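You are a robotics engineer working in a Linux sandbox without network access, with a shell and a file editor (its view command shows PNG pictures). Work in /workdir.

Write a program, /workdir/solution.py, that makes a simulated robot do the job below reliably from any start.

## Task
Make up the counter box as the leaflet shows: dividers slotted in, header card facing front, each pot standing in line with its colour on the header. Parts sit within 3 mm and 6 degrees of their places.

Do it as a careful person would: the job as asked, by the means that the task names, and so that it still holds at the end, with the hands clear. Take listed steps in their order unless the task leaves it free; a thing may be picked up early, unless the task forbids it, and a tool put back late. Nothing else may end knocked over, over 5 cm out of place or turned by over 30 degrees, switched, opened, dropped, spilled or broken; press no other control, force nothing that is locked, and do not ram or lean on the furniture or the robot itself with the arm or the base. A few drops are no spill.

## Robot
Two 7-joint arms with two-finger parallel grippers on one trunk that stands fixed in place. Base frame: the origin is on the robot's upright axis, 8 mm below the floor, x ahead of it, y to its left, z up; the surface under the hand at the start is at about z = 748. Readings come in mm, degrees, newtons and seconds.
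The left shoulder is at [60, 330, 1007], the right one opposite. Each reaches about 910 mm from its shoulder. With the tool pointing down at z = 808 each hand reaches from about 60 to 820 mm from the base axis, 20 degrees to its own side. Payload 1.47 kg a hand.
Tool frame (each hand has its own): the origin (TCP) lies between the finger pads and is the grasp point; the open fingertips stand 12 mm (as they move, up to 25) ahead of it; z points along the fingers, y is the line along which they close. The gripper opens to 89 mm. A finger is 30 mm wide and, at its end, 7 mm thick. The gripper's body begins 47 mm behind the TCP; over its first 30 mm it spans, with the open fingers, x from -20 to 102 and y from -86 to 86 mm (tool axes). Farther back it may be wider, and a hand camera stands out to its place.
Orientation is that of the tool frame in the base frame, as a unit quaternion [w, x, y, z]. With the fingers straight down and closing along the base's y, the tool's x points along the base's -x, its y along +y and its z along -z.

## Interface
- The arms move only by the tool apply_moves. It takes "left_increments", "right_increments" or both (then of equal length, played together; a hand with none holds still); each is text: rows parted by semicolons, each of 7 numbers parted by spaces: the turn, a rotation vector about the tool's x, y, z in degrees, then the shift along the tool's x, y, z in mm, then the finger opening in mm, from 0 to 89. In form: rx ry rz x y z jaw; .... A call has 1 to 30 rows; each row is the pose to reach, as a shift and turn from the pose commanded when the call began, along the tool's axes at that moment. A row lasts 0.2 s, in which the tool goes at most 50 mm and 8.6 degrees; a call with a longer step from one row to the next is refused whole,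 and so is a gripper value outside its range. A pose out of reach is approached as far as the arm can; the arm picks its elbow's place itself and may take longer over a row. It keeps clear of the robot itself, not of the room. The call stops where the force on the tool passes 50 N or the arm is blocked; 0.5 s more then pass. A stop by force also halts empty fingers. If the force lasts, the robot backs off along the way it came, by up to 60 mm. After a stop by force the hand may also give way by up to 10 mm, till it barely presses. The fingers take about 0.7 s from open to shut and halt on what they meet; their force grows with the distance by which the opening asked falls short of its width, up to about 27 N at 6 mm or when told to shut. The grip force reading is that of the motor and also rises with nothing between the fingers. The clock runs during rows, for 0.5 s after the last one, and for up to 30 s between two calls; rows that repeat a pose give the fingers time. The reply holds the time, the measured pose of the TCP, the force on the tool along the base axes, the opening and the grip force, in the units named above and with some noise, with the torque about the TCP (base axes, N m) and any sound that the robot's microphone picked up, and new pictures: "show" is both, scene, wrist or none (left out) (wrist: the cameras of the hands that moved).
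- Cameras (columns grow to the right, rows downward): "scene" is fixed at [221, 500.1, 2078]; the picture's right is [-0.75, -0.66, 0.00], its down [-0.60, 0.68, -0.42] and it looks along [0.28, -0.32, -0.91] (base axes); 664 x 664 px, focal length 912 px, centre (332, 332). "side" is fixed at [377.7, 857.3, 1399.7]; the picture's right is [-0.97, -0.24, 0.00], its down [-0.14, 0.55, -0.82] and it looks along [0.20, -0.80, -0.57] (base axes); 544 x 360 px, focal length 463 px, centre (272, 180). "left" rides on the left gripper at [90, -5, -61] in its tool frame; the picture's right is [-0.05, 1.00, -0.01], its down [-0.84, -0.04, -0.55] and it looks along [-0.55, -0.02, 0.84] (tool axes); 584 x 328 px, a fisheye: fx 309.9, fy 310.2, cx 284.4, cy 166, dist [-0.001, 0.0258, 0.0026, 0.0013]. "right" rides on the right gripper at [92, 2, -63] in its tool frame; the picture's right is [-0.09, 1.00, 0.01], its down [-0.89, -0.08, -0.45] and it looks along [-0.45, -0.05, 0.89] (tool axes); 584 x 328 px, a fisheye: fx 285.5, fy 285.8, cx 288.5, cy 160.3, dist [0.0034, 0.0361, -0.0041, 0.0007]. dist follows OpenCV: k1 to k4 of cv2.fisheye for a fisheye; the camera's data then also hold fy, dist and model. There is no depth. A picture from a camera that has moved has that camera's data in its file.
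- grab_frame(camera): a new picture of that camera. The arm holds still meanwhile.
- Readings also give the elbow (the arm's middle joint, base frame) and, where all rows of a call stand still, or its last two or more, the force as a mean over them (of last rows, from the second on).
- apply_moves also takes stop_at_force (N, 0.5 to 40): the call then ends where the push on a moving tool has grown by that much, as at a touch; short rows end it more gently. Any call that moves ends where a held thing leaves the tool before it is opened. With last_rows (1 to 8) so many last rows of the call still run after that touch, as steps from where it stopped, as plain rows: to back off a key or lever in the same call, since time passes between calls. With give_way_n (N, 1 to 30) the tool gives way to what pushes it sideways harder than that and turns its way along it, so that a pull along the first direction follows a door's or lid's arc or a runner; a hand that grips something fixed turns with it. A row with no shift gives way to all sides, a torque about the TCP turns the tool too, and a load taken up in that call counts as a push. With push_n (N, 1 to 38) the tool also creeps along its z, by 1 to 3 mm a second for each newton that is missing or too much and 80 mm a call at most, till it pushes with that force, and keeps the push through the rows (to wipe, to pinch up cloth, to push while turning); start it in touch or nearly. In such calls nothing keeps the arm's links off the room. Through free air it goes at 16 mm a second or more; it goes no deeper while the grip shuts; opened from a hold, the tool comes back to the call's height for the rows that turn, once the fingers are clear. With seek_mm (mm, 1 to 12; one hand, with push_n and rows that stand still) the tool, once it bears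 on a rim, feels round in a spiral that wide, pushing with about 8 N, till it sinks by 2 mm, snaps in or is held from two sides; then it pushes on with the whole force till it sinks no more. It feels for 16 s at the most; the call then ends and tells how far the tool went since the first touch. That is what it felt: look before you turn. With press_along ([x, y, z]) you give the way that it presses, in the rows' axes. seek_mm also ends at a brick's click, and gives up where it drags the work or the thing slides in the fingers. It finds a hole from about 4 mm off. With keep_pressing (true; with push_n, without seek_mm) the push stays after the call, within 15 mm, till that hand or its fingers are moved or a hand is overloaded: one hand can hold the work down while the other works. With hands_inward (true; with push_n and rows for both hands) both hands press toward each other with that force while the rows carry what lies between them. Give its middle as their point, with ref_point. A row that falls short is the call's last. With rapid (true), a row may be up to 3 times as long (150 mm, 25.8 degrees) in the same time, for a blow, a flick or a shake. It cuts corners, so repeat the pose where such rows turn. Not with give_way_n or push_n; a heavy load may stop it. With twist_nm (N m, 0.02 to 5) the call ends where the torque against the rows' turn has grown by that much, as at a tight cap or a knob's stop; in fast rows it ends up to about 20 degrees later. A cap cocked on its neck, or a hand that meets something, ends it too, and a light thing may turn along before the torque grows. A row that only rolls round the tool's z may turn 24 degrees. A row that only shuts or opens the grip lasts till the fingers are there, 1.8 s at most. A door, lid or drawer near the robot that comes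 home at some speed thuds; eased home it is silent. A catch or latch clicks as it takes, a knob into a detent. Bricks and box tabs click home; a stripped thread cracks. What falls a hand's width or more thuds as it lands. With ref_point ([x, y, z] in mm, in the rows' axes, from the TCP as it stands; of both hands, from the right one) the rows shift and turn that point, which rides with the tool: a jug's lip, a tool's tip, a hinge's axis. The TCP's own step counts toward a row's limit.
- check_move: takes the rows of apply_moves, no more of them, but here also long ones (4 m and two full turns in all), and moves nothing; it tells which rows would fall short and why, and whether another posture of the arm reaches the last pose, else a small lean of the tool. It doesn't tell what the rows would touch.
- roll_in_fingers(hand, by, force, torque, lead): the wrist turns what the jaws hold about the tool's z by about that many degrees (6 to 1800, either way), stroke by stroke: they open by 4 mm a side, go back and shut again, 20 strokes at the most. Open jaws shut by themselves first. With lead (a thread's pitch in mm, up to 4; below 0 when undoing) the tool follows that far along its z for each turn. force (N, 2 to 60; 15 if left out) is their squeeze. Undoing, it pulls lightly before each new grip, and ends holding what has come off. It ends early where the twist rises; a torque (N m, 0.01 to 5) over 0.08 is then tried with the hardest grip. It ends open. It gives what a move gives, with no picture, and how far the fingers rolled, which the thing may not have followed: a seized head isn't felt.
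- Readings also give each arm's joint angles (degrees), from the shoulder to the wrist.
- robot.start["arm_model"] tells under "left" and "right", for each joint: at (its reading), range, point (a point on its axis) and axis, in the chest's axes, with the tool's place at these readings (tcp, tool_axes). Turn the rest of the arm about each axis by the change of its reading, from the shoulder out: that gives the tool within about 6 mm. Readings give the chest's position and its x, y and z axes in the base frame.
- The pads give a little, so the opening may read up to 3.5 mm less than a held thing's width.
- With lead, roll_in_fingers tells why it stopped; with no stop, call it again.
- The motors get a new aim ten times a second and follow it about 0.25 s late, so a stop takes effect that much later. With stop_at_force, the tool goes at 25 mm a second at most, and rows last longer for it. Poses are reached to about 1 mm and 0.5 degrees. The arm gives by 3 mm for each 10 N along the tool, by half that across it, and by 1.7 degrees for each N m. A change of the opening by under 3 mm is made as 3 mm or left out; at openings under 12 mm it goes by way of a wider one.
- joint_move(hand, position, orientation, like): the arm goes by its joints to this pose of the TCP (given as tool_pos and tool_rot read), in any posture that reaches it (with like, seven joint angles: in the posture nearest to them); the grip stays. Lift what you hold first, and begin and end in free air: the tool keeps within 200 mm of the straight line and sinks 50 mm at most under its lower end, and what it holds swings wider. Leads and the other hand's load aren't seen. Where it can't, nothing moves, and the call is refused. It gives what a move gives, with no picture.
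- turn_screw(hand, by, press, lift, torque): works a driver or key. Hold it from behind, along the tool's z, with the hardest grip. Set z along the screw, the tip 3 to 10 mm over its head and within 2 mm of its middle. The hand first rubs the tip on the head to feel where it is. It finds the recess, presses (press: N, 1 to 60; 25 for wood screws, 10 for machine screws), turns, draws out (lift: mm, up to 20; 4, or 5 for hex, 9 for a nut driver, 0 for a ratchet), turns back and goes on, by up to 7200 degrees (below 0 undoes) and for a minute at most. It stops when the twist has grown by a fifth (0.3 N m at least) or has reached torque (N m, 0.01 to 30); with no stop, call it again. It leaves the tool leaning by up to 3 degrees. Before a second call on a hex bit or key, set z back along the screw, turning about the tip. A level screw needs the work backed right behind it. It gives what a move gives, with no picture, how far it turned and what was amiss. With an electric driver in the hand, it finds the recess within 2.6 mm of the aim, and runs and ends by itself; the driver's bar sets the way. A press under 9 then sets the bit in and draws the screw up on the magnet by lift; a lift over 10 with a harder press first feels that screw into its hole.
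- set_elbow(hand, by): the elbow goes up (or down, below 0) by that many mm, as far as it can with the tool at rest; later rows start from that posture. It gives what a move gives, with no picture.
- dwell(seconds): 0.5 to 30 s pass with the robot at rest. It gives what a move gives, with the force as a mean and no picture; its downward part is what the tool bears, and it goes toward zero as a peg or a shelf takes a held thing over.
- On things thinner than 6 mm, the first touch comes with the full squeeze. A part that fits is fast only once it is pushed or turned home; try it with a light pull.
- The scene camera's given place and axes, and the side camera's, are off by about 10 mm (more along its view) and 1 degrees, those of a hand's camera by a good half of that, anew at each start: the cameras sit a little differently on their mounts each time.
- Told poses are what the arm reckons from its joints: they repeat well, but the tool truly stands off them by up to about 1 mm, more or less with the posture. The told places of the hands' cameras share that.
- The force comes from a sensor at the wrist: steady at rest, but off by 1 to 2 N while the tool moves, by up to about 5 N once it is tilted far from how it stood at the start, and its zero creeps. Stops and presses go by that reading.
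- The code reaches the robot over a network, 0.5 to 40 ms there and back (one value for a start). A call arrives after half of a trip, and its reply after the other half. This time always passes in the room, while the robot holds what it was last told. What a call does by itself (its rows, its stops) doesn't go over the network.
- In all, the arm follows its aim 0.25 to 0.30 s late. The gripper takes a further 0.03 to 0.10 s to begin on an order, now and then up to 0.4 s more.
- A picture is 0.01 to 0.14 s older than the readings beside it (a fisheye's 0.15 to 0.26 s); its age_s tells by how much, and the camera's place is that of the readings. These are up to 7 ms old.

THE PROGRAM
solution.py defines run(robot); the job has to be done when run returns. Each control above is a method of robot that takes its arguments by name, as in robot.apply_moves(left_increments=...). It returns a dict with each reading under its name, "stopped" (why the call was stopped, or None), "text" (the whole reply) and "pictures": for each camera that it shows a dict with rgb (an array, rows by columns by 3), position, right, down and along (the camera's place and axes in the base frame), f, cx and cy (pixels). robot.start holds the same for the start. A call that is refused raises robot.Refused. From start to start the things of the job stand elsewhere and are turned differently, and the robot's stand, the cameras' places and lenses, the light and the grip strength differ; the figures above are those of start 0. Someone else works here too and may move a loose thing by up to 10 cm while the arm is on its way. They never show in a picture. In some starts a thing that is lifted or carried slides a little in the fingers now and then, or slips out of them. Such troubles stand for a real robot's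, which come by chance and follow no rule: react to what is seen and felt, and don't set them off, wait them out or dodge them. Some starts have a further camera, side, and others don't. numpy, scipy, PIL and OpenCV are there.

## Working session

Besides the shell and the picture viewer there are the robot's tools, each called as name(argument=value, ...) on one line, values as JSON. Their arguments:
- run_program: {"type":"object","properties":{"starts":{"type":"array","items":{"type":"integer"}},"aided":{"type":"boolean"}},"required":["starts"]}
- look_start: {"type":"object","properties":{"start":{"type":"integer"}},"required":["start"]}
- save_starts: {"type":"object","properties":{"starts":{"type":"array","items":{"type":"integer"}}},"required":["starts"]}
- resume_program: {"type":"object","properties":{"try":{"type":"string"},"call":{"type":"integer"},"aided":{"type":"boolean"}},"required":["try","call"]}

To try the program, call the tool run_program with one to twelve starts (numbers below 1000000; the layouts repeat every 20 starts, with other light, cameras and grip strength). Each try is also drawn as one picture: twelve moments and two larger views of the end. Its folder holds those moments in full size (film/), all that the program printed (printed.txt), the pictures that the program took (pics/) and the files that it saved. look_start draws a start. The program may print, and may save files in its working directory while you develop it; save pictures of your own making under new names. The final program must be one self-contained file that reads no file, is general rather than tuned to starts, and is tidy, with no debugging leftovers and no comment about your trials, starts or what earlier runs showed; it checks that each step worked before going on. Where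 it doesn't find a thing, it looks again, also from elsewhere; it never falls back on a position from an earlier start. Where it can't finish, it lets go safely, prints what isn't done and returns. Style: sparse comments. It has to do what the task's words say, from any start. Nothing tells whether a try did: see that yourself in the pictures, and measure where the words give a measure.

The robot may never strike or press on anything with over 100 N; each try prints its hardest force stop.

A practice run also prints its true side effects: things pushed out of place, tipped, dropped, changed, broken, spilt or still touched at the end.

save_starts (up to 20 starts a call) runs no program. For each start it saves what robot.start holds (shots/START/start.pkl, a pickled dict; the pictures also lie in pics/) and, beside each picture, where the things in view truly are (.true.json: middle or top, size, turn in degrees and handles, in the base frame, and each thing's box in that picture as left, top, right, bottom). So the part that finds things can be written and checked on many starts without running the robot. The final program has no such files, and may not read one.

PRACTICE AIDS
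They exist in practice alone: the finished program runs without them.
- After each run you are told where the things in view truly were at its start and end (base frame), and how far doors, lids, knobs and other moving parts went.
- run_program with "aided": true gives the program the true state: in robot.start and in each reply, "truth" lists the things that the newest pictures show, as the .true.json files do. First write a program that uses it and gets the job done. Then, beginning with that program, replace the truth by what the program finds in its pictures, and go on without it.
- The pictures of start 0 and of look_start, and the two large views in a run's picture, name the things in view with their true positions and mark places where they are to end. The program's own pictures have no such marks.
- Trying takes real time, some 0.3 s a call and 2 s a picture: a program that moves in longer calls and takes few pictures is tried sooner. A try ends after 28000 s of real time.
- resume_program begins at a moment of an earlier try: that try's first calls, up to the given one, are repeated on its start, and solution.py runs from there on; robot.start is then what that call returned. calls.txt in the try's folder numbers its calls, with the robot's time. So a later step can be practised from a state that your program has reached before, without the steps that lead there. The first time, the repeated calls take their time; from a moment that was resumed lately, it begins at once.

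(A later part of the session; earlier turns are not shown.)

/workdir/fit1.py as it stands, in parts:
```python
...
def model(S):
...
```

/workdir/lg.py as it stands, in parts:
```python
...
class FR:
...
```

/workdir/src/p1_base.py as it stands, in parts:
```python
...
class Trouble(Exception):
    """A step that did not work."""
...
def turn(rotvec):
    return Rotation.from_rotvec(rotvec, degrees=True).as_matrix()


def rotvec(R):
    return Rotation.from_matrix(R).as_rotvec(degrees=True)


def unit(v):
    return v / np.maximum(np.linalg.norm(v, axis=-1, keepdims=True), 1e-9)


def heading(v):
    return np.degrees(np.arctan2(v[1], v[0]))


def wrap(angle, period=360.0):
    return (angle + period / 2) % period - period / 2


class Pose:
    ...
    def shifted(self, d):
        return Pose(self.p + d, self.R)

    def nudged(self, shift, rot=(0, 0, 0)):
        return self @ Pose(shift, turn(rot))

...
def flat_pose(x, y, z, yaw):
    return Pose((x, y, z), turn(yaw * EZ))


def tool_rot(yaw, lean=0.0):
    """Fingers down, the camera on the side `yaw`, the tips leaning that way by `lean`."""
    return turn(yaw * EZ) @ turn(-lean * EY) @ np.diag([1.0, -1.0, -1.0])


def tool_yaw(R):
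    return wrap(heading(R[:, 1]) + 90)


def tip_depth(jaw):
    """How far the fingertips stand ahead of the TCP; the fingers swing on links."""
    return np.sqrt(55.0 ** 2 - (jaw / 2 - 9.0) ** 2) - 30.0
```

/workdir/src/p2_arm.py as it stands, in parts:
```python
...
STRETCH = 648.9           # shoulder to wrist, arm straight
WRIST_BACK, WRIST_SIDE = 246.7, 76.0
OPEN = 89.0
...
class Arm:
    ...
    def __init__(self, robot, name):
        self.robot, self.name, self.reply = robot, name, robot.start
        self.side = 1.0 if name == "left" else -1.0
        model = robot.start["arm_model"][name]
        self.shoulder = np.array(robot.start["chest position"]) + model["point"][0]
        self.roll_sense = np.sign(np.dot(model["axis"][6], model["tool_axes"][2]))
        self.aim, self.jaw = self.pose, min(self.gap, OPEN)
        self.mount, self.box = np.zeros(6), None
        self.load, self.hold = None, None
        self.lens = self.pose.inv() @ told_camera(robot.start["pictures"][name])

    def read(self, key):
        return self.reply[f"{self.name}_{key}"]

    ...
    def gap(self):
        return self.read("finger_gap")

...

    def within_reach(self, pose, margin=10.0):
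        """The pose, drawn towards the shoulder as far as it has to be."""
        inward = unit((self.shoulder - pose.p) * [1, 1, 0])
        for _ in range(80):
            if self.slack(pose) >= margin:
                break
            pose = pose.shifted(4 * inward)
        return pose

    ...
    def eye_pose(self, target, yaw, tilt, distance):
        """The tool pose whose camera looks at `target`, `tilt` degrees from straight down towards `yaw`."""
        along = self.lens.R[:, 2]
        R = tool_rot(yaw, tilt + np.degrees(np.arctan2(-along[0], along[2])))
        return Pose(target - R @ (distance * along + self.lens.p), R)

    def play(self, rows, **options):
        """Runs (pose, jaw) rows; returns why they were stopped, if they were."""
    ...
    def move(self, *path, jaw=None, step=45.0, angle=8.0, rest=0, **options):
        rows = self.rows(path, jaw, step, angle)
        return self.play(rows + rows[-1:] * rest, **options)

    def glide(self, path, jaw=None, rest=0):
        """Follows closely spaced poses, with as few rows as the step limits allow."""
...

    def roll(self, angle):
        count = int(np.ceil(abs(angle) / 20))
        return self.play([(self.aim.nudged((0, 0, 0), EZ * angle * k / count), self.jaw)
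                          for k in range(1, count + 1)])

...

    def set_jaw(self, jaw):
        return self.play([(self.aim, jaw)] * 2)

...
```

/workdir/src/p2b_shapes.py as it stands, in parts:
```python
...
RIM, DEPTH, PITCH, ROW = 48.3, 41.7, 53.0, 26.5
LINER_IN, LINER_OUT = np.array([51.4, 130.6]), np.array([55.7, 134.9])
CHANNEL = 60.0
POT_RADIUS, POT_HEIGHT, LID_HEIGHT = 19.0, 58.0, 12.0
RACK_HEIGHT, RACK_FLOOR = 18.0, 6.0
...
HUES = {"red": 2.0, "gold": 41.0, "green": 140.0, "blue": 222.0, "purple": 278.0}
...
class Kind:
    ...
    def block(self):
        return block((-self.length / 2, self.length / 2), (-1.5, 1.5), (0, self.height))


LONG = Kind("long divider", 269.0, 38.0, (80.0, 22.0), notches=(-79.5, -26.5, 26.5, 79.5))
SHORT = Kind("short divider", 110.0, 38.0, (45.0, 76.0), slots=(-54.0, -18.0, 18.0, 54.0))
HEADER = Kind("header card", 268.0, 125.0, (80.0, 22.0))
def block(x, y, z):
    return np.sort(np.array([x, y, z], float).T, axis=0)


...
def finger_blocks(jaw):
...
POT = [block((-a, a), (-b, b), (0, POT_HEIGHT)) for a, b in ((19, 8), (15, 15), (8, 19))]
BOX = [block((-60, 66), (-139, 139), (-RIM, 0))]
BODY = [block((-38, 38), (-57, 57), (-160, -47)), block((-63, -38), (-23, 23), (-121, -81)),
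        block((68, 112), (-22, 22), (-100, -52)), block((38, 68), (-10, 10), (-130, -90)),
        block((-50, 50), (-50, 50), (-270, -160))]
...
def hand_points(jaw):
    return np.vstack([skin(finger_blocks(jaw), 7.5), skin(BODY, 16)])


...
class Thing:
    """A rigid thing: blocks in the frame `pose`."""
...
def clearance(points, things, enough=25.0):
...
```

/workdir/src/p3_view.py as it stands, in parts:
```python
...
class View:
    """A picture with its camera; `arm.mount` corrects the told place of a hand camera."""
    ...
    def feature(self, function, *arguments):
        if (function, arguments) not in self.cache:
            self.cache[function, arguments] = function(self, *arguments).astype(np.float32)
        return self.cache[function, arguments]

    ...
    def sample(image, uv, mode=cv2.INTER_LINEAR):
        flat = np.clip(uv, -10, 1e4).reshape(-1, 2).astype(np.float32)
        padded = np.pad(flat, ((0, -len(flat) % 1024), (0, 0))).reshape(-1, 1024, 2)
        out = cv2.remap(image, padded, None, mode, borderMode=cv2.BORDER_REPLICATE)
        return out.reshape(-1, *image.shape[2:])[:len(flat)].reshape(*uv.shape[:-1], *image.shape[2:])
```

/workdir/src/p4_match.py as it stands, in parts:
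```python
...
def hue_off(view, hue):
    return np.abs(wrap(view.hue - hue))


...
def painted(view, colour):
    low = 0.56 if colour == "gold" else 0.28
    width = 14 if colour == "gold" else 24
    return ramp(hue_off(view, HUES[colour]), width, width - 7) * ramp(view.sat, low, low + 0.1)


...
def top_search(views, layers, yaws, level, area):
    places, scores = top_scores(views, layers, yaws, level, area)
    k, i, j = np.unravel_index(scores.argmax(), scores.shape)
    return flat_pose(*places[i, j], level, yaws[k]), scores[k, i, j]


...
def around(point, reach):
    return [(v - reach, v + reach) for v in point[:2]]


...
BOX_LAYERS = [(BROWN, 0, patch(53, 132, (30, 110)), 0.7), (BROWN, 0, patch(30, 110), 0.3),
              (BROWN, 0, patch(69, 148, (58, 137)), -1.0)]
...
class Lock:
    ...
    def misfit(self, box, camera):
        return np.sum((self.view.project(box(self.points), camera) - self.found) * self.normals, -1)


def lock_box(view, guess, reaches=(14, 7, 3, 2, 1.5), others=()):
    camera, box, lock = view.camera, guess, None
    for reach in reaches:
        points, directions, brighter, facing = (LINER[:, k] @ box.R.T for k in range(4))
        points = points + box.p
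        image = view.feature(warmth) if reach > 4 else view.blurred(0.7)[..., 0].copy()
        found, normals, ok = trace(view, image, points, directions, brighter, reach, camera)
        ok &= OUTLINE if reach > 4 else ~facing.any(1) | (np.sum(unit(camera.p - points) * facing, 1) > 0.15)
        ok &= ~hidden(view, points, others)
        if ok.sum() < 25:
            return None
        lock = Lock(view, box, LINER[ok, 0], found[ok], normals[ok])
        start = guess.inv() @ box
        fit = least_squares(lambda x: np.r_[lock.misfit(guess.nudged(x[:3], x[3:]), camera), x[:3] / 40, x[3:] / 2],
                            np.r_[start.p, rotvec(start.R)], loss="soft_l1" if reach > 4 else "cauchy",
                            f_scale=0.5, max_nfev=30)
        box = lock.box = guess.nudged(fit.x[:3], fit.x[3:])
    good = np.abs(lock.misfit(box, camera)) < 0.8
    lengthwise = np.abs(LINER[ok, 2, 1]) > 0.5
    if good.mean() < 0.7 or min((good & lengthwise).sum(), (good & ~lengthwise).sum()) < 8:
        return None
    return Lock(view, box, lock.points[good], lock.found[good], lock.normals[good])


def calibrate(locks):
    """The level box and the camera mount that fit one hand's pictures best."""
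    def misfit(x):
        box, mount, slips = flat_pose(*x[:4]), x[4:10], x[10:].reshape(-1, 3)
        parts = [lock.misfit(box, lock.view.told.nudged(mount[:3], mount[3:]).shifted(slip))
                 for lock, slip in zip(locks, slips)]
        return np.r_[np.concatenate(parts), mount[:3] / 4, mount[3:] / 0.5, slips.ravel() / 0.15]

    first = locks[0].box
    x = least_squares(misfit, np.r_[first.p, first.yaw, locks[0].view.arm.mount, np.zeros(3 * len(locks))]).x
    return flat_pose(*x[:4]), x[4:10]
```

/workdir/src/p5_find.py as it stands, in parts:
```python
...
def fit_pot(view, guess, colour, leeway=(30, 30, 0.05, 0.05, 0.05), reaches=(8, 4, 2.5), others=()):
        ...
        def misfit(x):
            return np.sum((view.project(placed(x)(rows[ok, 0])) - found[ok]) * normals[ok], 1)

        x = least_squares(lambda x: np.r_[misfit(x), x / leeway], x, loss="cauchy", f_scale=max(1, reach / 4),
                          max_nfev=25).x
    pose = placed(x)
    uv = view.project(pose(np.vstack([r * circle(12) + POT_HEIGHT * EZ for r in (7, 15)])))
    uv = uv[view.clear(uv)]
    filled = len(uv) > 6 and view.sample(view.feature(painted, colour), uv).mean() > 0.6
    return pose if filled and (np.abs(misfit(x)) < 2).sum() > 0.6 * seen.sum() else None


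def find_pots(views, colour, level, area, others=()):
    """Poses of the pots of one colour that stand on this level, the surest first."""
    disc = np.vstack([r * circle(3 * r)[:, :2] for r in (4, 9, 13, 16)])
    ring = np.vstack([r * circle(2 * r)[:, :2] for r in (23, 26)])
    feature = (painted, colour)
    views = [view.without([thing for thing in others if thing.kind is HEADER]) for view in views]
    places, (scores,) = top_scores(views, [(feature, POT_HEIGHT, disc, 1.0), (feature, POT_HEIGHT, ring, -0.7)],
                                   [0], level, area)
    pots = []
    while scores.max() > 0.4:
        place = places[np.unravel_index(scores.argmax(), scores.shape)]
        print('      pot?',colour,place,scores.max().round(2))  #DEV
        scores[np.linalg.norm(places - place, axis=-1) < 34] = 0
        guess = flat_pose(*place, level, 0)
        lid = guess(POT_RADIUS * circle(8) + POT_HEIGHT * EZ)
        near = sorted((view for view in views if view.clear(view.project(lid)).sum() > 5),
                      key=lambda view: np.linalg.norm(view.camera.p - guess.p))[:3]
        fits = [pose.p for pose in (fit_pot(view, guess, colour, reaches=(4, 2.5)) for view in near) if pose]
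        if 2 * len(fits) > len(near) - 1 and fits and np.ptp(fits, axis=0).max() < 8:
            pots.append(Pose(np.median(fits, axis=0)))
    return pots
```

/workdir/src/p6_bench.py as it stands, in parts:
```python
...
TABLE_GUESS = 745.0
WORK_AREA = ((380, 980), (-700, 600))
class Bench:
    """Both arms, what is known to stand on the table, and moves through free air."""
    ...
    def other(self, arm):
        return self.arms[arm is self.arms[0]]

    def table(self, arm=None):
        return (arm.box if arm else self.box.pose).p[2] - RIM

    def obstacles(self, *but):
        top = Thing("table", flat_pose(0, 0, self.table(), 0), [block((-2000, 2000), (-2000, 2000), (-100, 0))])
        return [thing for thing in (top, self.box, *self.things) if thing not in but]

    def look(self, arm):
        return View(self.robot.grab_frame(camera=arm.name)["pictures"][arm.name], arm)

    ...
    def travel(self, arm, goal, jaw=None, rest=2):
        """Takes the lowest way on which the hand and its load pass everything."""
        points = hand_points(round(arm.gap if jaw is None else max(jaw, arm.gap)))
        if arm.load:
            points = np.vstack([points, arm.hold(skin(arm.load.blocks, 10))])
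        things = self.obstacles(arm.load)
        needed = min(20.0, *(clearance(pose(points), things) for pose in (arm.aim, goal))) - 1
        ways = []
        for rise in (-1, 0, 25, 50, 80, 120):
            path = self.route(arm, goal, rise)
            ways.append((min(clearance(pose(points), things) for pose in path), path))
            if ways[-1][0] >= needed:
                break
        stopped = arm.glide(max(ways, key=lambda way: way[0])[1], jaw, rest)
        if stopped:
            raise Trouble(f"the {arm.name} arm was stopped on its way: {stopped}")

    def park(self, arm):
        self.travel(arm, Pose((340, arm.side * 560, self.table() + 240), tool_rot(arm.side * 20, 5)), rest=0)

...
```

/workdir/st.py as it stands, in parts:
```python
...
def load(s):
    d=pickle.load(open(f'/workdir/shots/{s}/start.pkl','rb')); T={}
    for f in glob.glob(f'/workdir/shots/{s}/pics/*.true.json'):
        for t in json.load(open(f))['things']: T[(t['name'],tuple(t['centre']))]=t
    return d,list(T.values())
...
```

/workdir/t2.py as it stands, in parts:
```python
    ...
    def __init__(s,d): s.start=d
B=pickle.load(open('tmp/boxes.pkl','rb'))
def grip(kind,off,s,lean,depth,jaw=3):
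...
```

View /workdir/tmp/a.png

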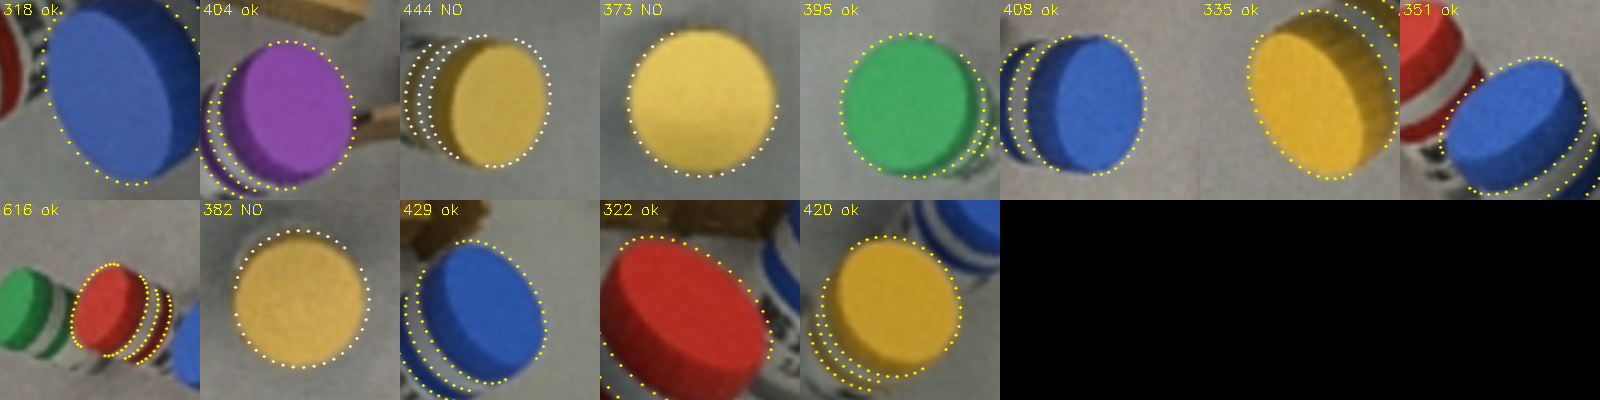

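```bash
cd /workdir && python - <<'EOF'
s=open('src/p2b_shapes.py').read()
s=s.replace("BOX = [block((-60, 66), (-139, 139), (-RIM, 0))]",
"""BOX = [block((-60, 66), (-139, 139), (-RIM, -DEPTH)),
       block((-60, -LINER_IN[0]), (-139, 139), (-RIM, 0)), block((LINER_IN[0], 66), (-139, 139), (-RIM, 0)),
       block((-60, 66), (-139, -LINER_IN[1]), (-RIM, 0)), block((-60, 66), (LINER_IN[1], 139), (-RIM, 0))]""")
open('src/p2b_shapes.py','w').write(s)
s=open('src/p4_match.py').read()
s=s.replace('low = 0.56 if colour == "gold" else 0.28','low = 0.48 if colour == "gold" else 0.28')
s=s.replace('''    width = 14 if colour == "gold" else 24''','''    width = 13 if colour == "gold" else 24''')
s=s.replace('''        box, mount, slips = flat_pose(*x[:4]), x[4:10], x[10:].reshape(-1, 3)
        parts = [lock.misfit(box, lock.view.told.nudged(mount[:3], mount[3:]).shifted(slip))
                 for lock, slip in zip(locks, slips)]
        return np.r_[np.concatenate(parts), mount[:3] / 4, mount[3:] / 0.5, slips.ravel() / 0.15]
''','''        box, mount, slips = flat_pose(*x[:4]), x[4:10], x[10:].reshape(-1, 6)
        parts = [lock.misfit(box, lock.view.told.nudged(mount[:3] + slip[:3], mount[3:] + slip[3:]))
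                 for lock, slip in zip(locks, slips)]
        return np.r_[np.concatenate(parts), mount[:3] / 5, mount[3:] / 0.6, (slips / np.repeat([0.4, 0.1], 3)).ravel()]
''').replace("np.zeros(3 * len(locks))","np.zeros(6 * len(locks))")
s=s.replace("def lock_box(view, guess, reaches=(14, 7, 3, 2, 1.5), others=()):","def lock_box(view, guess, reaches=(4, 2, 1.5), others=()):")
open('src/p4_match.py','w').write(s)
s=open('src/p5_find.py').read()
s=s.replace("filled = len(uv) > 6 and view.sample(view.feature(painted, colour), uv).mean() > 0.6",
"filled = len(uv) > 6 and np.mean((view.sample(hue_off(view, HUES[colour]), uv) < 20)\n                                     & (view.sample(view.sat, uv) > 0.25)) > 0.7")
s=s.replace("        print('      pot?',colour,place,scores.max().round(2))  #DEV\n","")
s=s.replace('''        if 2 * len(fits) > len(near) - 1 and fits and np.ptp(fits, axis=0).max() < 8:
            pots.append(Pose(np.median(fits, axis=0)))''','''        if 2 * len(fits) >= max(len(near), 1) and np.ptp(fits, axis=0).max() < 14:
            pots.append(Pose(np.median(fits, axis=0)))''')
open('src/p5_find.py','w').write(s)
s=open('src/p2_arm.py').read()
s=s.replace('''        self.aim, self.jaw = self.pose''','''        self.swing_sense = np.sign(model["axis"][0][2])
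        self.aim, self.jaw = self.pose''',1)
s=s.replace('''    def within_reach''','''    def strain(self, *poses):
        """Grows as the arm nears its full stretch, a straight wrist or the wrist's stop."""
        worst = 0.0
        for pose in poses:
            slack, z = self.slack(pose), pose.R[:, 2]
            wrist = pose.p - WRIST_BACK * z - self.shoulder
            rolled = abs(wrap(tool_yaw(pose.R) - heading(wrist)))
            if slack < 8 or rolled > 135:
                return np.inf
            bend = 5 + 0.2 * (STRETCH - slack - 250) - np.degrees(np.arcsin(z @ unit(wrist * [1, 1, 0])))
            worst = max(worst, max(0, 40 - slack) / 15 + max(0, 15 - bend) / 10 + max(0, rolled - 60) / 50)
        return worst

    @property
    def awkward(self):
        joints = self.read("joint angles")
        return abs(joints[2]) > 50 or abs(joints[4]) > 100 or joints[5] < 0

    @property
    def hand(self):
        return Thing("hand", self.pose, BODY + finger_blocks(self.gap))

    def within_reach''')
a=s.index("    def roll(self"); b=s.index("    def set_jaw")
s=s[:a]+'''    def swing(self, goal):
        """Goes by the joints, into a posture with the elbow up and the wrist untwisted."""
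        bearing = self.bearing(goal.p - WRIST_BACK * goal.R[:, 2])
        rolled = np.clip(wrap(tool_yaw(goal.R) - bearing), -100, 100)
        like = [self.swing_sense * bearing, 20, 0, 110, 0, 60, -self.roll_sense * rolled]
        x, y, z, w = Rotation.from_matrix(goal.R).as_quat()
        try:
            self.reply = self.robot.joint_move(hand=self.name, position=goal.p.tolist(), orientation=[w, x, y, z],
                                               like=[float(v) for v in like])
        except self.robot.Refused as refusal:
            print('   swing refused',refusal)  #DEV
            return False
        self.aim = self.pose if self.reply["stopped"] else goal
        return not self.reply["stopped"]

    def centre_wrist(self):
        angle = -self.roll_sense * self.read("joint angles")[6]
        self.play([(self.aim.nudged((0, 0, 0), EZ * angle * k / 9), self.jaw) for k in range(1, 10)])

    def feel(self, goal, force, step):
        """Goes on until something pushes back; gives how far short of the goal that was."""
        for _ in range(4):
            before = self.force
            if not self.move(goal, step=step, stop_at_force=force):
                return 0.0
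            if np.linalg.norm(self.force - before) > 0.3 * force:
                break
        return np.linalg.norm(goal.p - self.pose.p)

'''+s[b:]
open('src/p2_arm.py','w').write(s)

s=open('src/p6_bench.py').read()
a=s.index("    def park(self")
s=s[:a]+'''    def relocate(self, arm, goal, jaw=None):
        """Takes an empty hand to the goal from high up, which also sets its posture right."""
        def raised(pose):
            return arm.within_reach(pose.shifted(max(0.0, self.table() + 200 - pose.p[2]) * EZ))

        if arm.aim.gap(raised(arm.aim))[0] > 5:
            self.travel(arm, raised(arm.aim), rest=0)
        arm.swing(raised(goal))
        self.travel(arm, goal, jaw)
        arm.aside = False

    def reach_out(self, arm, goal, jaw):
        if arm.aside or arm.awkward:
            self.relocate(arm, goal, jaw)
        else:
            self.travel(arm, goal, jaw)

    def park(self, arm):
        if arm.aside != "parked":
            self.relocate(arm, Pose((400, arm.side * 620, self.table() + 240), tool_rot(arm.side * 30, 0)))
            arm.aside = "parked"

    def view_from(self, arm, target, yaw, tilt, distance):
        """Looks at the target, more slantwise and more from the shoulder's side if the reach asks for it."""
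        for _ in range(12):
            pose = arm.eye_pose(target, yaw, tilt, distance)
            if arm.slack(pose) > 25:
                break
            yaw, tilt = yaw + 0.15 * wrap(arm.bearing(target) - yaw), min(tilt + 4, 45)
        self.relocate(arm, arm.within_reach(pose), OPEN)
        return self.look(arm)

    def box_in(self, view):
        """The box's pose as this picture has it, or as the arm knew it."""
        known = view.arm.box
        lock = lock_box(view, known, others=[*self.things, self.other(view.arm).hand])
        print('      lock',view.arm.name,lock and (len(lock.points),(known.inv()@lock.box).p,rotvec((known.inv()@lock.box).R)))  #DEV
        if lock is None or np.any(np.array(known.gap(lock.box)) > (4, 1.5)):
            return known
        return flat_pose(*least_squares(lambda x: np.r_[lock.misfit(flat_pose(*x), view.camera),
                                                        (x - np.r_[known.p, known.yaw]) / (1, 1, 1, 0.3)],
                                        np.r_[known.p, known.yaw]).x)

    def find_box(self):
        by_name = {arm.name: arm for arm in self.arms}
        views = [View(picture, by_name.get(name)) for name, picture in self.robot.start["pictures"].items()]
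        for arm in self.arms:
            arm.centre_wrist()
        for arm in (*self.arms, None):
            pose, score = top_search(views, BOX_LAYERS, np.arange(-40, 41, 2), TABLE_GUESS + RIM, WORK_AREA)
            if score > 0.35:
                self.box.pose = pose
                return
            if arm:
                self.park(self.other(arm))
                views.append(self.view_from(arm, np.array([600, arm.side * 150, TABLE_GUESS]), 0, 10, 420))
        raise Trouble("the box was not found")

    def calibrate(self, arm):
        """Finds the box exactly, and with it how the arm's camera sits; gives the pictures."""
        self.park(self.other(arm))
        views, locks, guess = [], [], self.box.pose
        for attempt, (turned, tilt, distance) in enumerate(
                ((0, 5, 280), (-55, 10, 230), (0, -18, 210), (55, 10, 230), (0, 25, 240), (-25, 0, 250), (25, 0, 250))):
            if attempt > 4 and len(locks) > 3:
                break
            views.append(self.view_from(arm, guess.p, 0.6 * arm.bearing(guess.p) + turned, tilt, distance))
            if not locks:
                guess, _ = top_search(views[-1:], BOX_LAYERS, guess.yaw + np.arange(-10, 11), guess.p[2],
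                                      around(guess.p, 60))
            lock = lock_box(views[-1], guess, (14, 7, 3, 2, 1.5))
            if lock and len(lock.points) > 60:
                locks.append(lock)
                guess = flat_pose(*lock.box.p, lock.box.yaw)
        if len(locks) < 3:
            raise Trouble(f"the {arm.name} camera did not make out the box")
        arm.box, arm.mount = calibrate(locks)
        print('calibrated',arm.name,len(locks),arm.box.p,round(arm.box.yaw,2),arm.mount)  #DEV
        self.box.pose = arm.box
        return views

    def overview(self, arm, shift=0.0):
        """Pictures of the arm's side of the table."""
        self.park(self.other(arm))
        views = []
        for x, y, tilt in ((170, 130, 20), (100, 330, 10), (-90, 240, 0)):
            target = self.box.pose((x + shift / 2, arm.side * (y + shift), -20))
            views.append(self.view_from(arm, target, 0.4 * arm.bearing(target), tilt, 350))
        return views
'''
s=s.replace('''        things = self.obstacles(arm.load)
''','''        things = [*self.obstacles(arm.load), self.other(arm).hand]
''')
s=s.replace('''        stopped = arm.glide(max(ways, key=lambda way: way[0])[1], jaw, rest)
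''','''        print('      tight way',arm.name,needed,[round(w[0],1) for w in ways]) if ways[-1][0]<needed else None  #DEV
        stopped = arm.glide(max(ways, key=lambda way: way[0])[1], jaw, rest)
''')
open('src/p6_bench.py','w').write(s)
s=open('src/p2_arm.py').read()
s=s.replace("        self.load, self.hold = None, None\n","        self.load, self.hold, self.aside = None, None, False\n")
open('src/p2_arm.py','w').write(s)
EOF
cat > src/p7_plan.py <<'EOF'


# ---------------------------------------------------------------- grips

POT_JAW, POT_LOOSE = 50, 44
HOVER = 14.0


def tipped(point, angle):
    """A turn about the x axis through `point`."""
    return Pose(point) @ Pose(R=turn(angle * EX)) @ Pose(-np.asarray(point, float))


def room_cost(room):
    return np.inf if room < 2 else max(0.0, 10 - room) / 4


@dataclass
class CardGrip:
    """How to take a card. One that stands far off is hooked by its top and tipped forward with its rack."""
    arm: Arm
    kind: Kind
    tool: Pose
    flip: Pose
    tip: float = 0.0
    hook: float = 0.0

    @property
    def jaw(self):
        return 28 if self.hook else 20

    def poses(self, card):
        """Ready, round the card, gripping it, and with the card drawn out."""
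        towards = np.sign(card.inv()(self.arm.shoulder)[1])
        round_it = card @ tipped(self.kind.height * EZ, -towards * self.hook)
        round_it = round_it.nudged(towards * self.hook / 5 * EY)
        held = card @ tipped((0, towards * self.kind.rack[1], -RACK_FLOOR), -towards * self.tip)
        return [pose @ self.tool for pose in (round_it.nudged(45 * EZ), round_it, held, held.nudged(24 * EZ))]


def card_tool(kind, offset, side, lean):
    R = tool_rot(side, lean)
    depth = (18 if kind is SHORT else 21) - 15 * np.sin(np.radians(lean))
    return Pose((offset, 0, kind.height - depth) - tip_depth(3) * R[:, 2], R)


def plan_card(bench, card, seat):
    """The easiest grip with which one arm both takes the card and puts it in its seat."""
    kind, options = card.kind, []
    offsets = (-23, -20, 26, 29) if kind is SHORT else range(-100, 101, 20)
    flips = [Pose()] if kind is HEADER else [Pose(), flat_pose(0, 0, 0, 180)]
    for arm, side, offset, lean, flip in itertools.product(bench.arms, (0, 180), offsets, range(0, 41, 5), flips):
        tool = card_tool(kind, offset * (-1 if side else 1), side, lean)
        seated = arm.box @ seat @ flip @ tool
        cost = (arm.strain(seated, seated.shifted((DEPTH + HOVER) * EZ))
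                + abs(offset - 10 * (kind is not SHORT)) / 45 + abs(lean - 15) / 15)
        for tip in (0,) if kind is SHORT else (0, 12, 18, 24):
            for hook in range(tip, 49, 6) if tip else (0,):
                grip = CardGrip(arm, kind, tool, flip, tip, hook)
                strain = arm.strain(*grip.poses(card.pose)[1:]) if cost < np.inf else cost
                if strain < np.inf:
                    options.append((cost + strain + bool(tip) + tip / 20 + hook / 20, grip))
                    if arm.slack(grip.poses(card.pose)[1]) > 25:
                        break
    best = (np.inf, None)
    for cost, grip in sorted(options, key=lambda option: option[0]):
        if cost >= best[0]:
            break
        ready, round_it, held, _ = grip.poses(card.pose)
        seated = bench.box.pose @ seat @ grip.flip @ grip.tool
        cost += max(room_cost(clearance(pose(hand_points(jaw)), bench.obstacles(card)))
                    for pose, jaw in ((ready, grip.jaw), (round_it, grip.jaw), (held, grip.jaw), (seated, 14)))
        best = min(best, (cost, grip), key=lambda option: option[0])
    if best[1] is None:
        raise Trouble(f"no hand can get at the {kind.name}")
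    g=best[1]; print('   plan',kind.name,g.arm.name,round(best[0],1),'off',g.tool(tip_depth(3)*EZ)[0].round(),'lean',np.degrees(np.arcsin(g.tool.R[0,2])).round(),'tip',g.tip,g.hook,[round(g.arm.slack(p)) for p in g.poses(card.pose)])  #DEV
    return best[1]


def pot_tool(lean):
    """The fingers stay on the lid, above the walls of a cell."""
    R = tool_rot(0, lean)
    depth = 14 - 15 * np.sin(np.radians(lean))
    return Pose((POT_HEIGHT - depth) * EZ - tip_depth(2 * POT_RADIUS) * R[:, 2], R)


def best_turn(bench, arm, pot, place, tool, jaw):
    """Cost and pose of the best way round to have the hand on a pot that stands at `place`."""
    poses = [flat_pose(*place, bench.box.pose.yaw + yaw) for yaw in range(-135, 136, 15)]
    options = [(arm.strain(pose @ tool, (pose @ tool).shifted(65 * EZ)) + abs(pose.yaw) / 200, pose) for pose in poses]
    best = (np.inf, None)
    for cost, pose in sorted(options, key=lambda option: option[0]):
        if cost >= best[0]:
            break
        cost += room_cost(clearance((pose @ tool)(hand_points(jaw)), bench.obstacles(pot, bench.box), 10))
        cost += room_cost(clearance((pose @ tool)(hand_points(jaw)), [bench.box], 10) + 5)
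        best = min(best, (cost, pose), key=lambda option: option[0])
    return best


def plan_pot(bench, arm, pot, place):
    """Cost, grip and the pot's frame for taking it and setting it down at `place` with this arm."""
    best = (np.inf, None, None)
    for lean in (10, 5, 15, 20, 25, 30):
        cost, tool = abs(lean - 9) / 12, pot_tool(lean)
        if cost < best[0]:
            taking, pose = best_turn(bench, arm, pot, pot.pose.p, tool, POT_JAW)
            if cost + taking < best[0]:
                cost += taking + best_turn(bench, arm, pot, place, tool, POT_LOOSE)[0]
                best = min(best, (cost, tool, pose), key=lambda option: option[0])
    return best
EOF
cat > t8.py <<'EOF'
from lg import *
B=pickle.load(open('tmp/boxes.pkl','rb'))
for s in range(20):
    d,T=load(s); b=Bench(FR(d)); box=b.box.pose=flat_pose(*B[s]); table=b.table()
    for a in b.arms: a.box=box
    for t in T:
        c=t['centre']; n=t['name']
        if 'pot' in n: b.things.append(Thing(n,flat_pose(c[0],c[1],table,0),POT,n.split()[0]))
        else:
            k=[k for k in(LONG,SHORT,HEADER) if k.name==n][0]
            b.things.append(Thing(n,flat_pose(c[0],c[1],table+6,t['yaw']+180*(k is HEADER)),[k.block],k))
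    print(s,len(b.things)); t0=time.time()
    def do(card,seat):
        try: g=plan_card(b,card,seat)
        except Trouble as e: print('   !!!',e)
        card.pose=box@seat
    do([t for t in b.things if t.kind is LONG][0],flat_pose(0,0,-DEPTH,90))
    so=sys.stdout; sys.stdout=open('tmp/o.txt','w')
    for c,y in zip([t for t in b.things if t.kind is SHORT],LONG.notches[::-1]): do(c,flat_pose(0,y,-DEPTH,0))
    sys.stdout.close(); sys.stdout=so; print(open('tmp/o.txt').read().split('\n')[0], open('tmp/o.txt').read().count('!!!'))
    t1=time.time(); o=''; used={c:0 for c in HUES}
    for p in sorted([t for t in b.things if t.blocks is POT],key=lambda t:t.pose.p[0]):
        k=list(HUES).index(p.kind); place=box(((1-2*used[p.kind])*ROW,(2-k)*PITCH,-DEPTH)); used[p.kind]+=1
        r=[plan_pot(b,a,p,place)[0] for a in b.arms]; o+=f' {p.kind[:2]} {r[0]:.1f}/{r[1]:.1f}'; p.pose=Pose(place)
    print('  ',o); t2=time.time()
    do([t for t in b.things if t.kind is HEADER][0],flat_pose(CHANNEL,0,-DEPTH,90))
print(t1-t0,t2-t1,time.time()-t2)
EOF
time python t8.py
```

```text
0 16
   plan long divider left 3.1 off -20.0 lean -10.0 tip 12 12 [60, 54, 61, 64]
   plan short divider right 1.3 off 23.0 lean -15.0 tip 0 0 [110, 113, 113, 112] 0
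    go 1.0/1.8 go 1.1/1.5 pu 1.7/1.2 gr 1.3/inf bl 3.0/1.2 re 2.0/2.9 bl 1.0/inf re 2.4/inf gr 2.8/inf pu 2.9/inf
   plan header card left 4.6 off -20.0 lean -15.0 tip 18 24 [59, 48, 60, 64]
1 16
   plan long divider left 3.4 off 0.0 lean -15.0 tip 12 12 [50, 42, 49, 53]
   plan short divider right 1.2 off -29.0 lean -15.0 tip 0 0 [70, 72, 72, 71] 0
    gr 0.9/0.9 go 1.2/1.2 pu 2.3/1.1 bl 1.2/2.3 go 0.9/4.9 re 3.6/1.9 bl inf/0.9 re 2.4/inf pu 3.1/inf gr 3.3/inf
   plan header card left 5.1 off 0.0 lean -25.0 tip 18 24 [60, 46, 61, 66]
2 16
   plan long divider left 4.0 off -20.0 lean -15.0 tip 24 24 [59, 41, 56, 66]
   plan short divider right 1.3 off 23.0 lean -15.0 tip 0 0 [100, 102, 102, 101] 0
    pu 1.5/1.4 gr 0.9/0.9 go 1.2/1.8 go 1.1/2.3 bl 1.3/1.2 bl 0.9/2.4 re 3.5/2.2 re 2.4/inf gr 3.1/inf pu 3.1/inf
   plan header card right 10.3 off -100.0 lean 40.0 tip 18 36 [26, 10, 10, 13]
3 16
   plan long divider right 2.1 off 0.0 lean 35.0 tip 0 0 [36, 36, 36, 36]
   plan short divider right 1.2 off -29.0 lean -15.0 tip 0 0 [77, 80, 80, 79] 0
    go 0.9/0.9 pu 2.0/1.1 go 1.0/1.7 gr 1.3/2.5 bl inf/1.2 re 3.2/1.6 bl 0.9/3.3 re 2.4/inf pu 2.9/inf gr 2.8/inf
   plan header card left 7.0 off 0.0 lean -20.0 tip 18 30 [64, 46, 38, 42]
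4 16
   plan long divider right 0.5 off 20.0 lean 15.0 tip 0 0 [45, 47, 47, 46]
   plan short divider right 1.2 off -29.0 lean -15.0 tip 0 0 [78, 80, 80, 80] 0
    go 0.9/2.0 gr 1.7/1.2 pu inf/1.2 bl 2.6/1.2 go 0.9/1.8 bl inf/1.0 re inf/1.2 re 2.4/4.1 gr 2.8/inf pu 4.1/4.4
   plan header card left 5.9 off 40.0 lean -40.0 tip 12 18 [47, 37, 43, 46]
5 16
   plan long divider left 0.3 off 0.0 lean -15.0 tip 0 0 [47, 50, 50, 49]
   plan short divider right 1.2 off -29.0 lean -15.0 tip 0 0 [44, 47, 47, 46] 0
    go 2.1/1.0 go 0.9/1.0 gr 1.2/1.2 pu 1.1/1.1 bl 1.2/3.0 re 1.7/inf re 3.6/3.2 bl 3.0/0.9 gr 4.0/inf pu 3.1/6.6
   plan header card left 0.6 off 0.0 lean -15.0 tip 0 0 [38, 48, 48, 43]
6 16
   plan long divider right 0.6 off 20.0 lean 15.0 tip 0 0 [58, 61, 61, 60]
   plan short divider right 1.2 off -29.0 lean -15.0 tip 0 0 [110, 112, 112, 111] 0
    go 1.2/1.0 pu inf/1.2 go 4.6/1.1 gr 2.2/1.2 bl 3.1/1.2 bl inf/1.1 re inf/1.2 pu 4.4/2.4 re 2.4/3.7 gr 2.9/5.1
   plan header card left 4.4 off 80.0 lean -40.0 tip 0 0 [31, 36, 36, 34]
7 16
   plan long divider right 1.5 off 0.0 lean 30.0 tip 0 0 [41, 42, 42, 42]
   plan short divider right 1.3 off 23.0 lean -15.0 tip 0 0 [73, 75, 75, 74] 0
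    go 1.9/0.9 gr 1.2/1.3 go 1.3/1.1 pu 5.0/1.1 gr 2.9/inf bl 1.4/2.7 re 1.7/4.6 re 4.2/2.8 bl inf/2.4 pu 3.7/inf
   plan header card left 4.0 off -20.0 lean -15.0 tip 18 24 [61, 48, 62, 66]
8 16
   plan long divider right 2.5 off 0.0 lean 30.0 tip 0 0 [26, 27, 27, 27]
   plan short divider right 1.2 off -29.0 lean -15.0 tip 0 0 [74, 76, 76, 75] 0
    go 1.1/1.0 pu 2.1/1.4 go 1.0/1.0 gr 1.3/1.7 bl inf/1.2 re 3.7/1.4 bl 1.0/2.7 re 2.4/inf gr 2.9/inf pu 3.1/5.5
   plan header card left 5.9 off 0.0 lean -20.0 tip 18 24 [52, 40, 53, 57]
9 16
   plan long divider left 2.3 off 0.0 lean -35.0 tip 0 0 [38, 38, 38, 38]
   plan short divider right 1.2 off -29.0 lean -15.0 tip 0 0 [42, 45, 45, 44] 0
    pu 2.3/1.6 go 1.0/1.1 go 0.9/0.9 gr 1.2/1.3 bl 1.6/2.2 re 1.7/4.4 bl inf/0.9 re 6.1/2.8 pu 3.7/5.6 gr 3.7/inf
   plan header card left 3.4 off 0.0 lean -30.0 tip 0 0 [11, 18, 18, 15]
10 16
   plan long divider right 0.5 off 20.0 lean 15.0 tip 0 0 [39, 42, 42, 41]
   plan short divider right 1.2 off -29.0 lean -15.0 tip 0 0 [117, 120, 120, 119] 0
    go 2.1/1.5 gr 2.3/1.2 go 1.0/1.0 pu inf/1.2 bl inf/1.2 re inf/1.2 bl 1.4/1.0 re 2.4/4.3 gr 3.3/6.6 pu 4.0/4.8
   plan header card right 6.6 off -60.0 lean 15.0 tip 24 42 [66, 39, 35, 41]
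11 16
   plan long divider right 2.1 off 0.0 lean 40.0 tip 0 0 [44, 42, 42, 44]
   plan short divider right 1.2 off -29.0 lean -15.0 tip 0 0 [86, 88, 88, 87] 0
    go 1.0/1.4 go 1.1/1.0 pu 3.0/1.1 gr 1.3/2.5 bl inf/1.2 re 3.5/1.6 bl 1.1/2.7 re 2.4/inf gr 3.0/inf pu 2.8/inf
   plan header card left 7.2 off 20.0 lean -30.0 tip 24 36 [65, 40, 56, 64]
12 16
   plan long divider right 0.5 off 0.0 lean 15.0 tip 0 0 [37, 40, 40, 38]
   plan short divider right 1.2 off -29.0 lean -15.0 tip 0 0 [74, 76, 76, 75] 0
    go 1.3/0.9 gr 1.2/1.2 go 0.9/1.0 pu 1.6/1.3 re 1.9/4.5 bl 1.2/2.4 re 3.9/2.9 bl inf/0.9 gr 3.8/inf pu 3.2/5.7
   plan header card left 1.1 off 0.0 lean -25.0 tip 0 0 [39, 47, 47, 43]
13 16
   plan long divider right 2.4 off 0.0 lean 15.0 tip 0 0 [16, 19, 19, 17]
   plan short divider right 1.2 off -29.0 lean -15.0 tip 0 0 [91, 94, 94, 93] 0
    go 2.0/1.4 go 1.0/1.0 pu inf/1.2 gr 2.2/1.2 bl inf/1.2 re inf/1.2 bl 1.5/1.5 re 2.4/4.3 pu 4.0/4.3 gr 4.0/inf
   plan header card right 7.6 off -100.0 lean 15.0 tip 24 42 [62, 36, 33, 40]
14 16
   plan long divider right 3.2 off 20.0 lean 15.0 tip 12 12 [66, 59, 66, 70]
   plan short divider right 1.2 off -29.0 lean -15.0 tip 0 0 [80, 83, 83, 82] 0
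    pu inf/1.3 go 2.9/1.3 gr 4.1/1.2 re inf/1.2 bl inf/1.2 go 1.5/1.3 bl 2.5/1.0 re 2.3/4.0 pu 5.7/3.0 gr 4.0/5.0
   plan header card right 5.6 off 0.0 lean 20.0 tip 24 42 [61, 35, 34, 41]
15 16
   plan long divider right 1.9 off 0.0 lean 30.0 tip 0 0 [36, 37, 37, 37]
   plan short divider right 1.2 off -29.0 lean -15.0 tip 0 0 [66, 69, 69, 68] 0
    go 0.9/1.1 gr 1.3/1.2 pu 2.1/1.1 bl 1.4/1.8 go 0.9/2.5 bl inf/0.9 re 3.6/1.5 re 2.4/6.4 pu 2.8/inf gr 2.8/inf
   plan header card left 5.9 off 0.0 lean -25.0 tip 24 30 [58, 39, 69, 77]
16 16
   plan long divider right 1.3 off 0.0 lean 20.0 tip 0 0 [33, 35, 35, 34]
   plan short divider right 1.2 off -29.0 lean -15.0 tip 0 0 [83, 85, 85, 85] 0
    pu 3.0/2.2 gr 1.7/1.1 go 1.3/1.2 go 2.9/1.0 re inf/1.2 bl inf/1.2 bl 1.3/1.0 re 2.4/4.2 gr 2.7/inf pu 3.8/4.6
   plan header card right 6.4 off -40.0 lean 20.0 tip 24 42 [60, 35, 35, 41]
17 16
   plan long divider right 3.5 off -20.0 lean 15.0 tip 12 12 [48, 40, 47, 51]
   plan short divider right 1.3 off 23.0 lean -15.0 tip 0 0 [77, 80, 80, 79] 0
    go 1.0/1.1 go 0.9/2.8 gr 1.3/1.8 pu 2.0/1.1 bl 1.6/3.0 bl inf/0.9 re 3.6/2.2 re 2.4/inf pu 2.8/inf gr 3.5/inf
   plan header card left 6.0 off 0.0 lean -30.0 tip 12 18 [39, 31, 33, 35]
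18 16
   plan long divider right 2.4 off 0.0 lean 35.0 tip 0 0 [34, 34, 34, 34]
   plan short divider right 1.2 off -29.0 lean -15.0 tip 0 0 [57, 60, 60, 59] 0
    pu 1.5/1.8 go 1.0/1.0 go 1.0/1.0 gr 1.3/2.2 bl inf/1.2 re 4.3/1.5 bl 1.0/2.9 re 2.4/inf pu 3.1/inf gr 2.8/inf
   plan header card left 4.4 off 0.0 lean -35.0 tip 12 18 [48, 40, 44, 47]
19 16
   plan long divider left 0.4 off 0.0 lean -15.0 tip 0 0 [44, 47, 47, 46]
   plan short divider right 1.3 off 23.0 lean -15.0 tip 0 0 [79, 82, 82, 80] 0
    go 1.9/1.8 gr 1.7/1.3 go 1.0/1.0 bl 1.4/2.8 pu 1.2/1.8 re 1.7/inf bl 2.3/1.0 re 2.6/3.6 gr 3.4/inf pu 3.2/inf
   plan header card left 3.4 off -20.0 lean -15.0 tip 12 12 [54, 54, 78, 78]
1.4903137683868408 1.4081058502197266 0.2877049446105957
real	1m2.001s
user	1m1.708s
sys	0m0.169s
```

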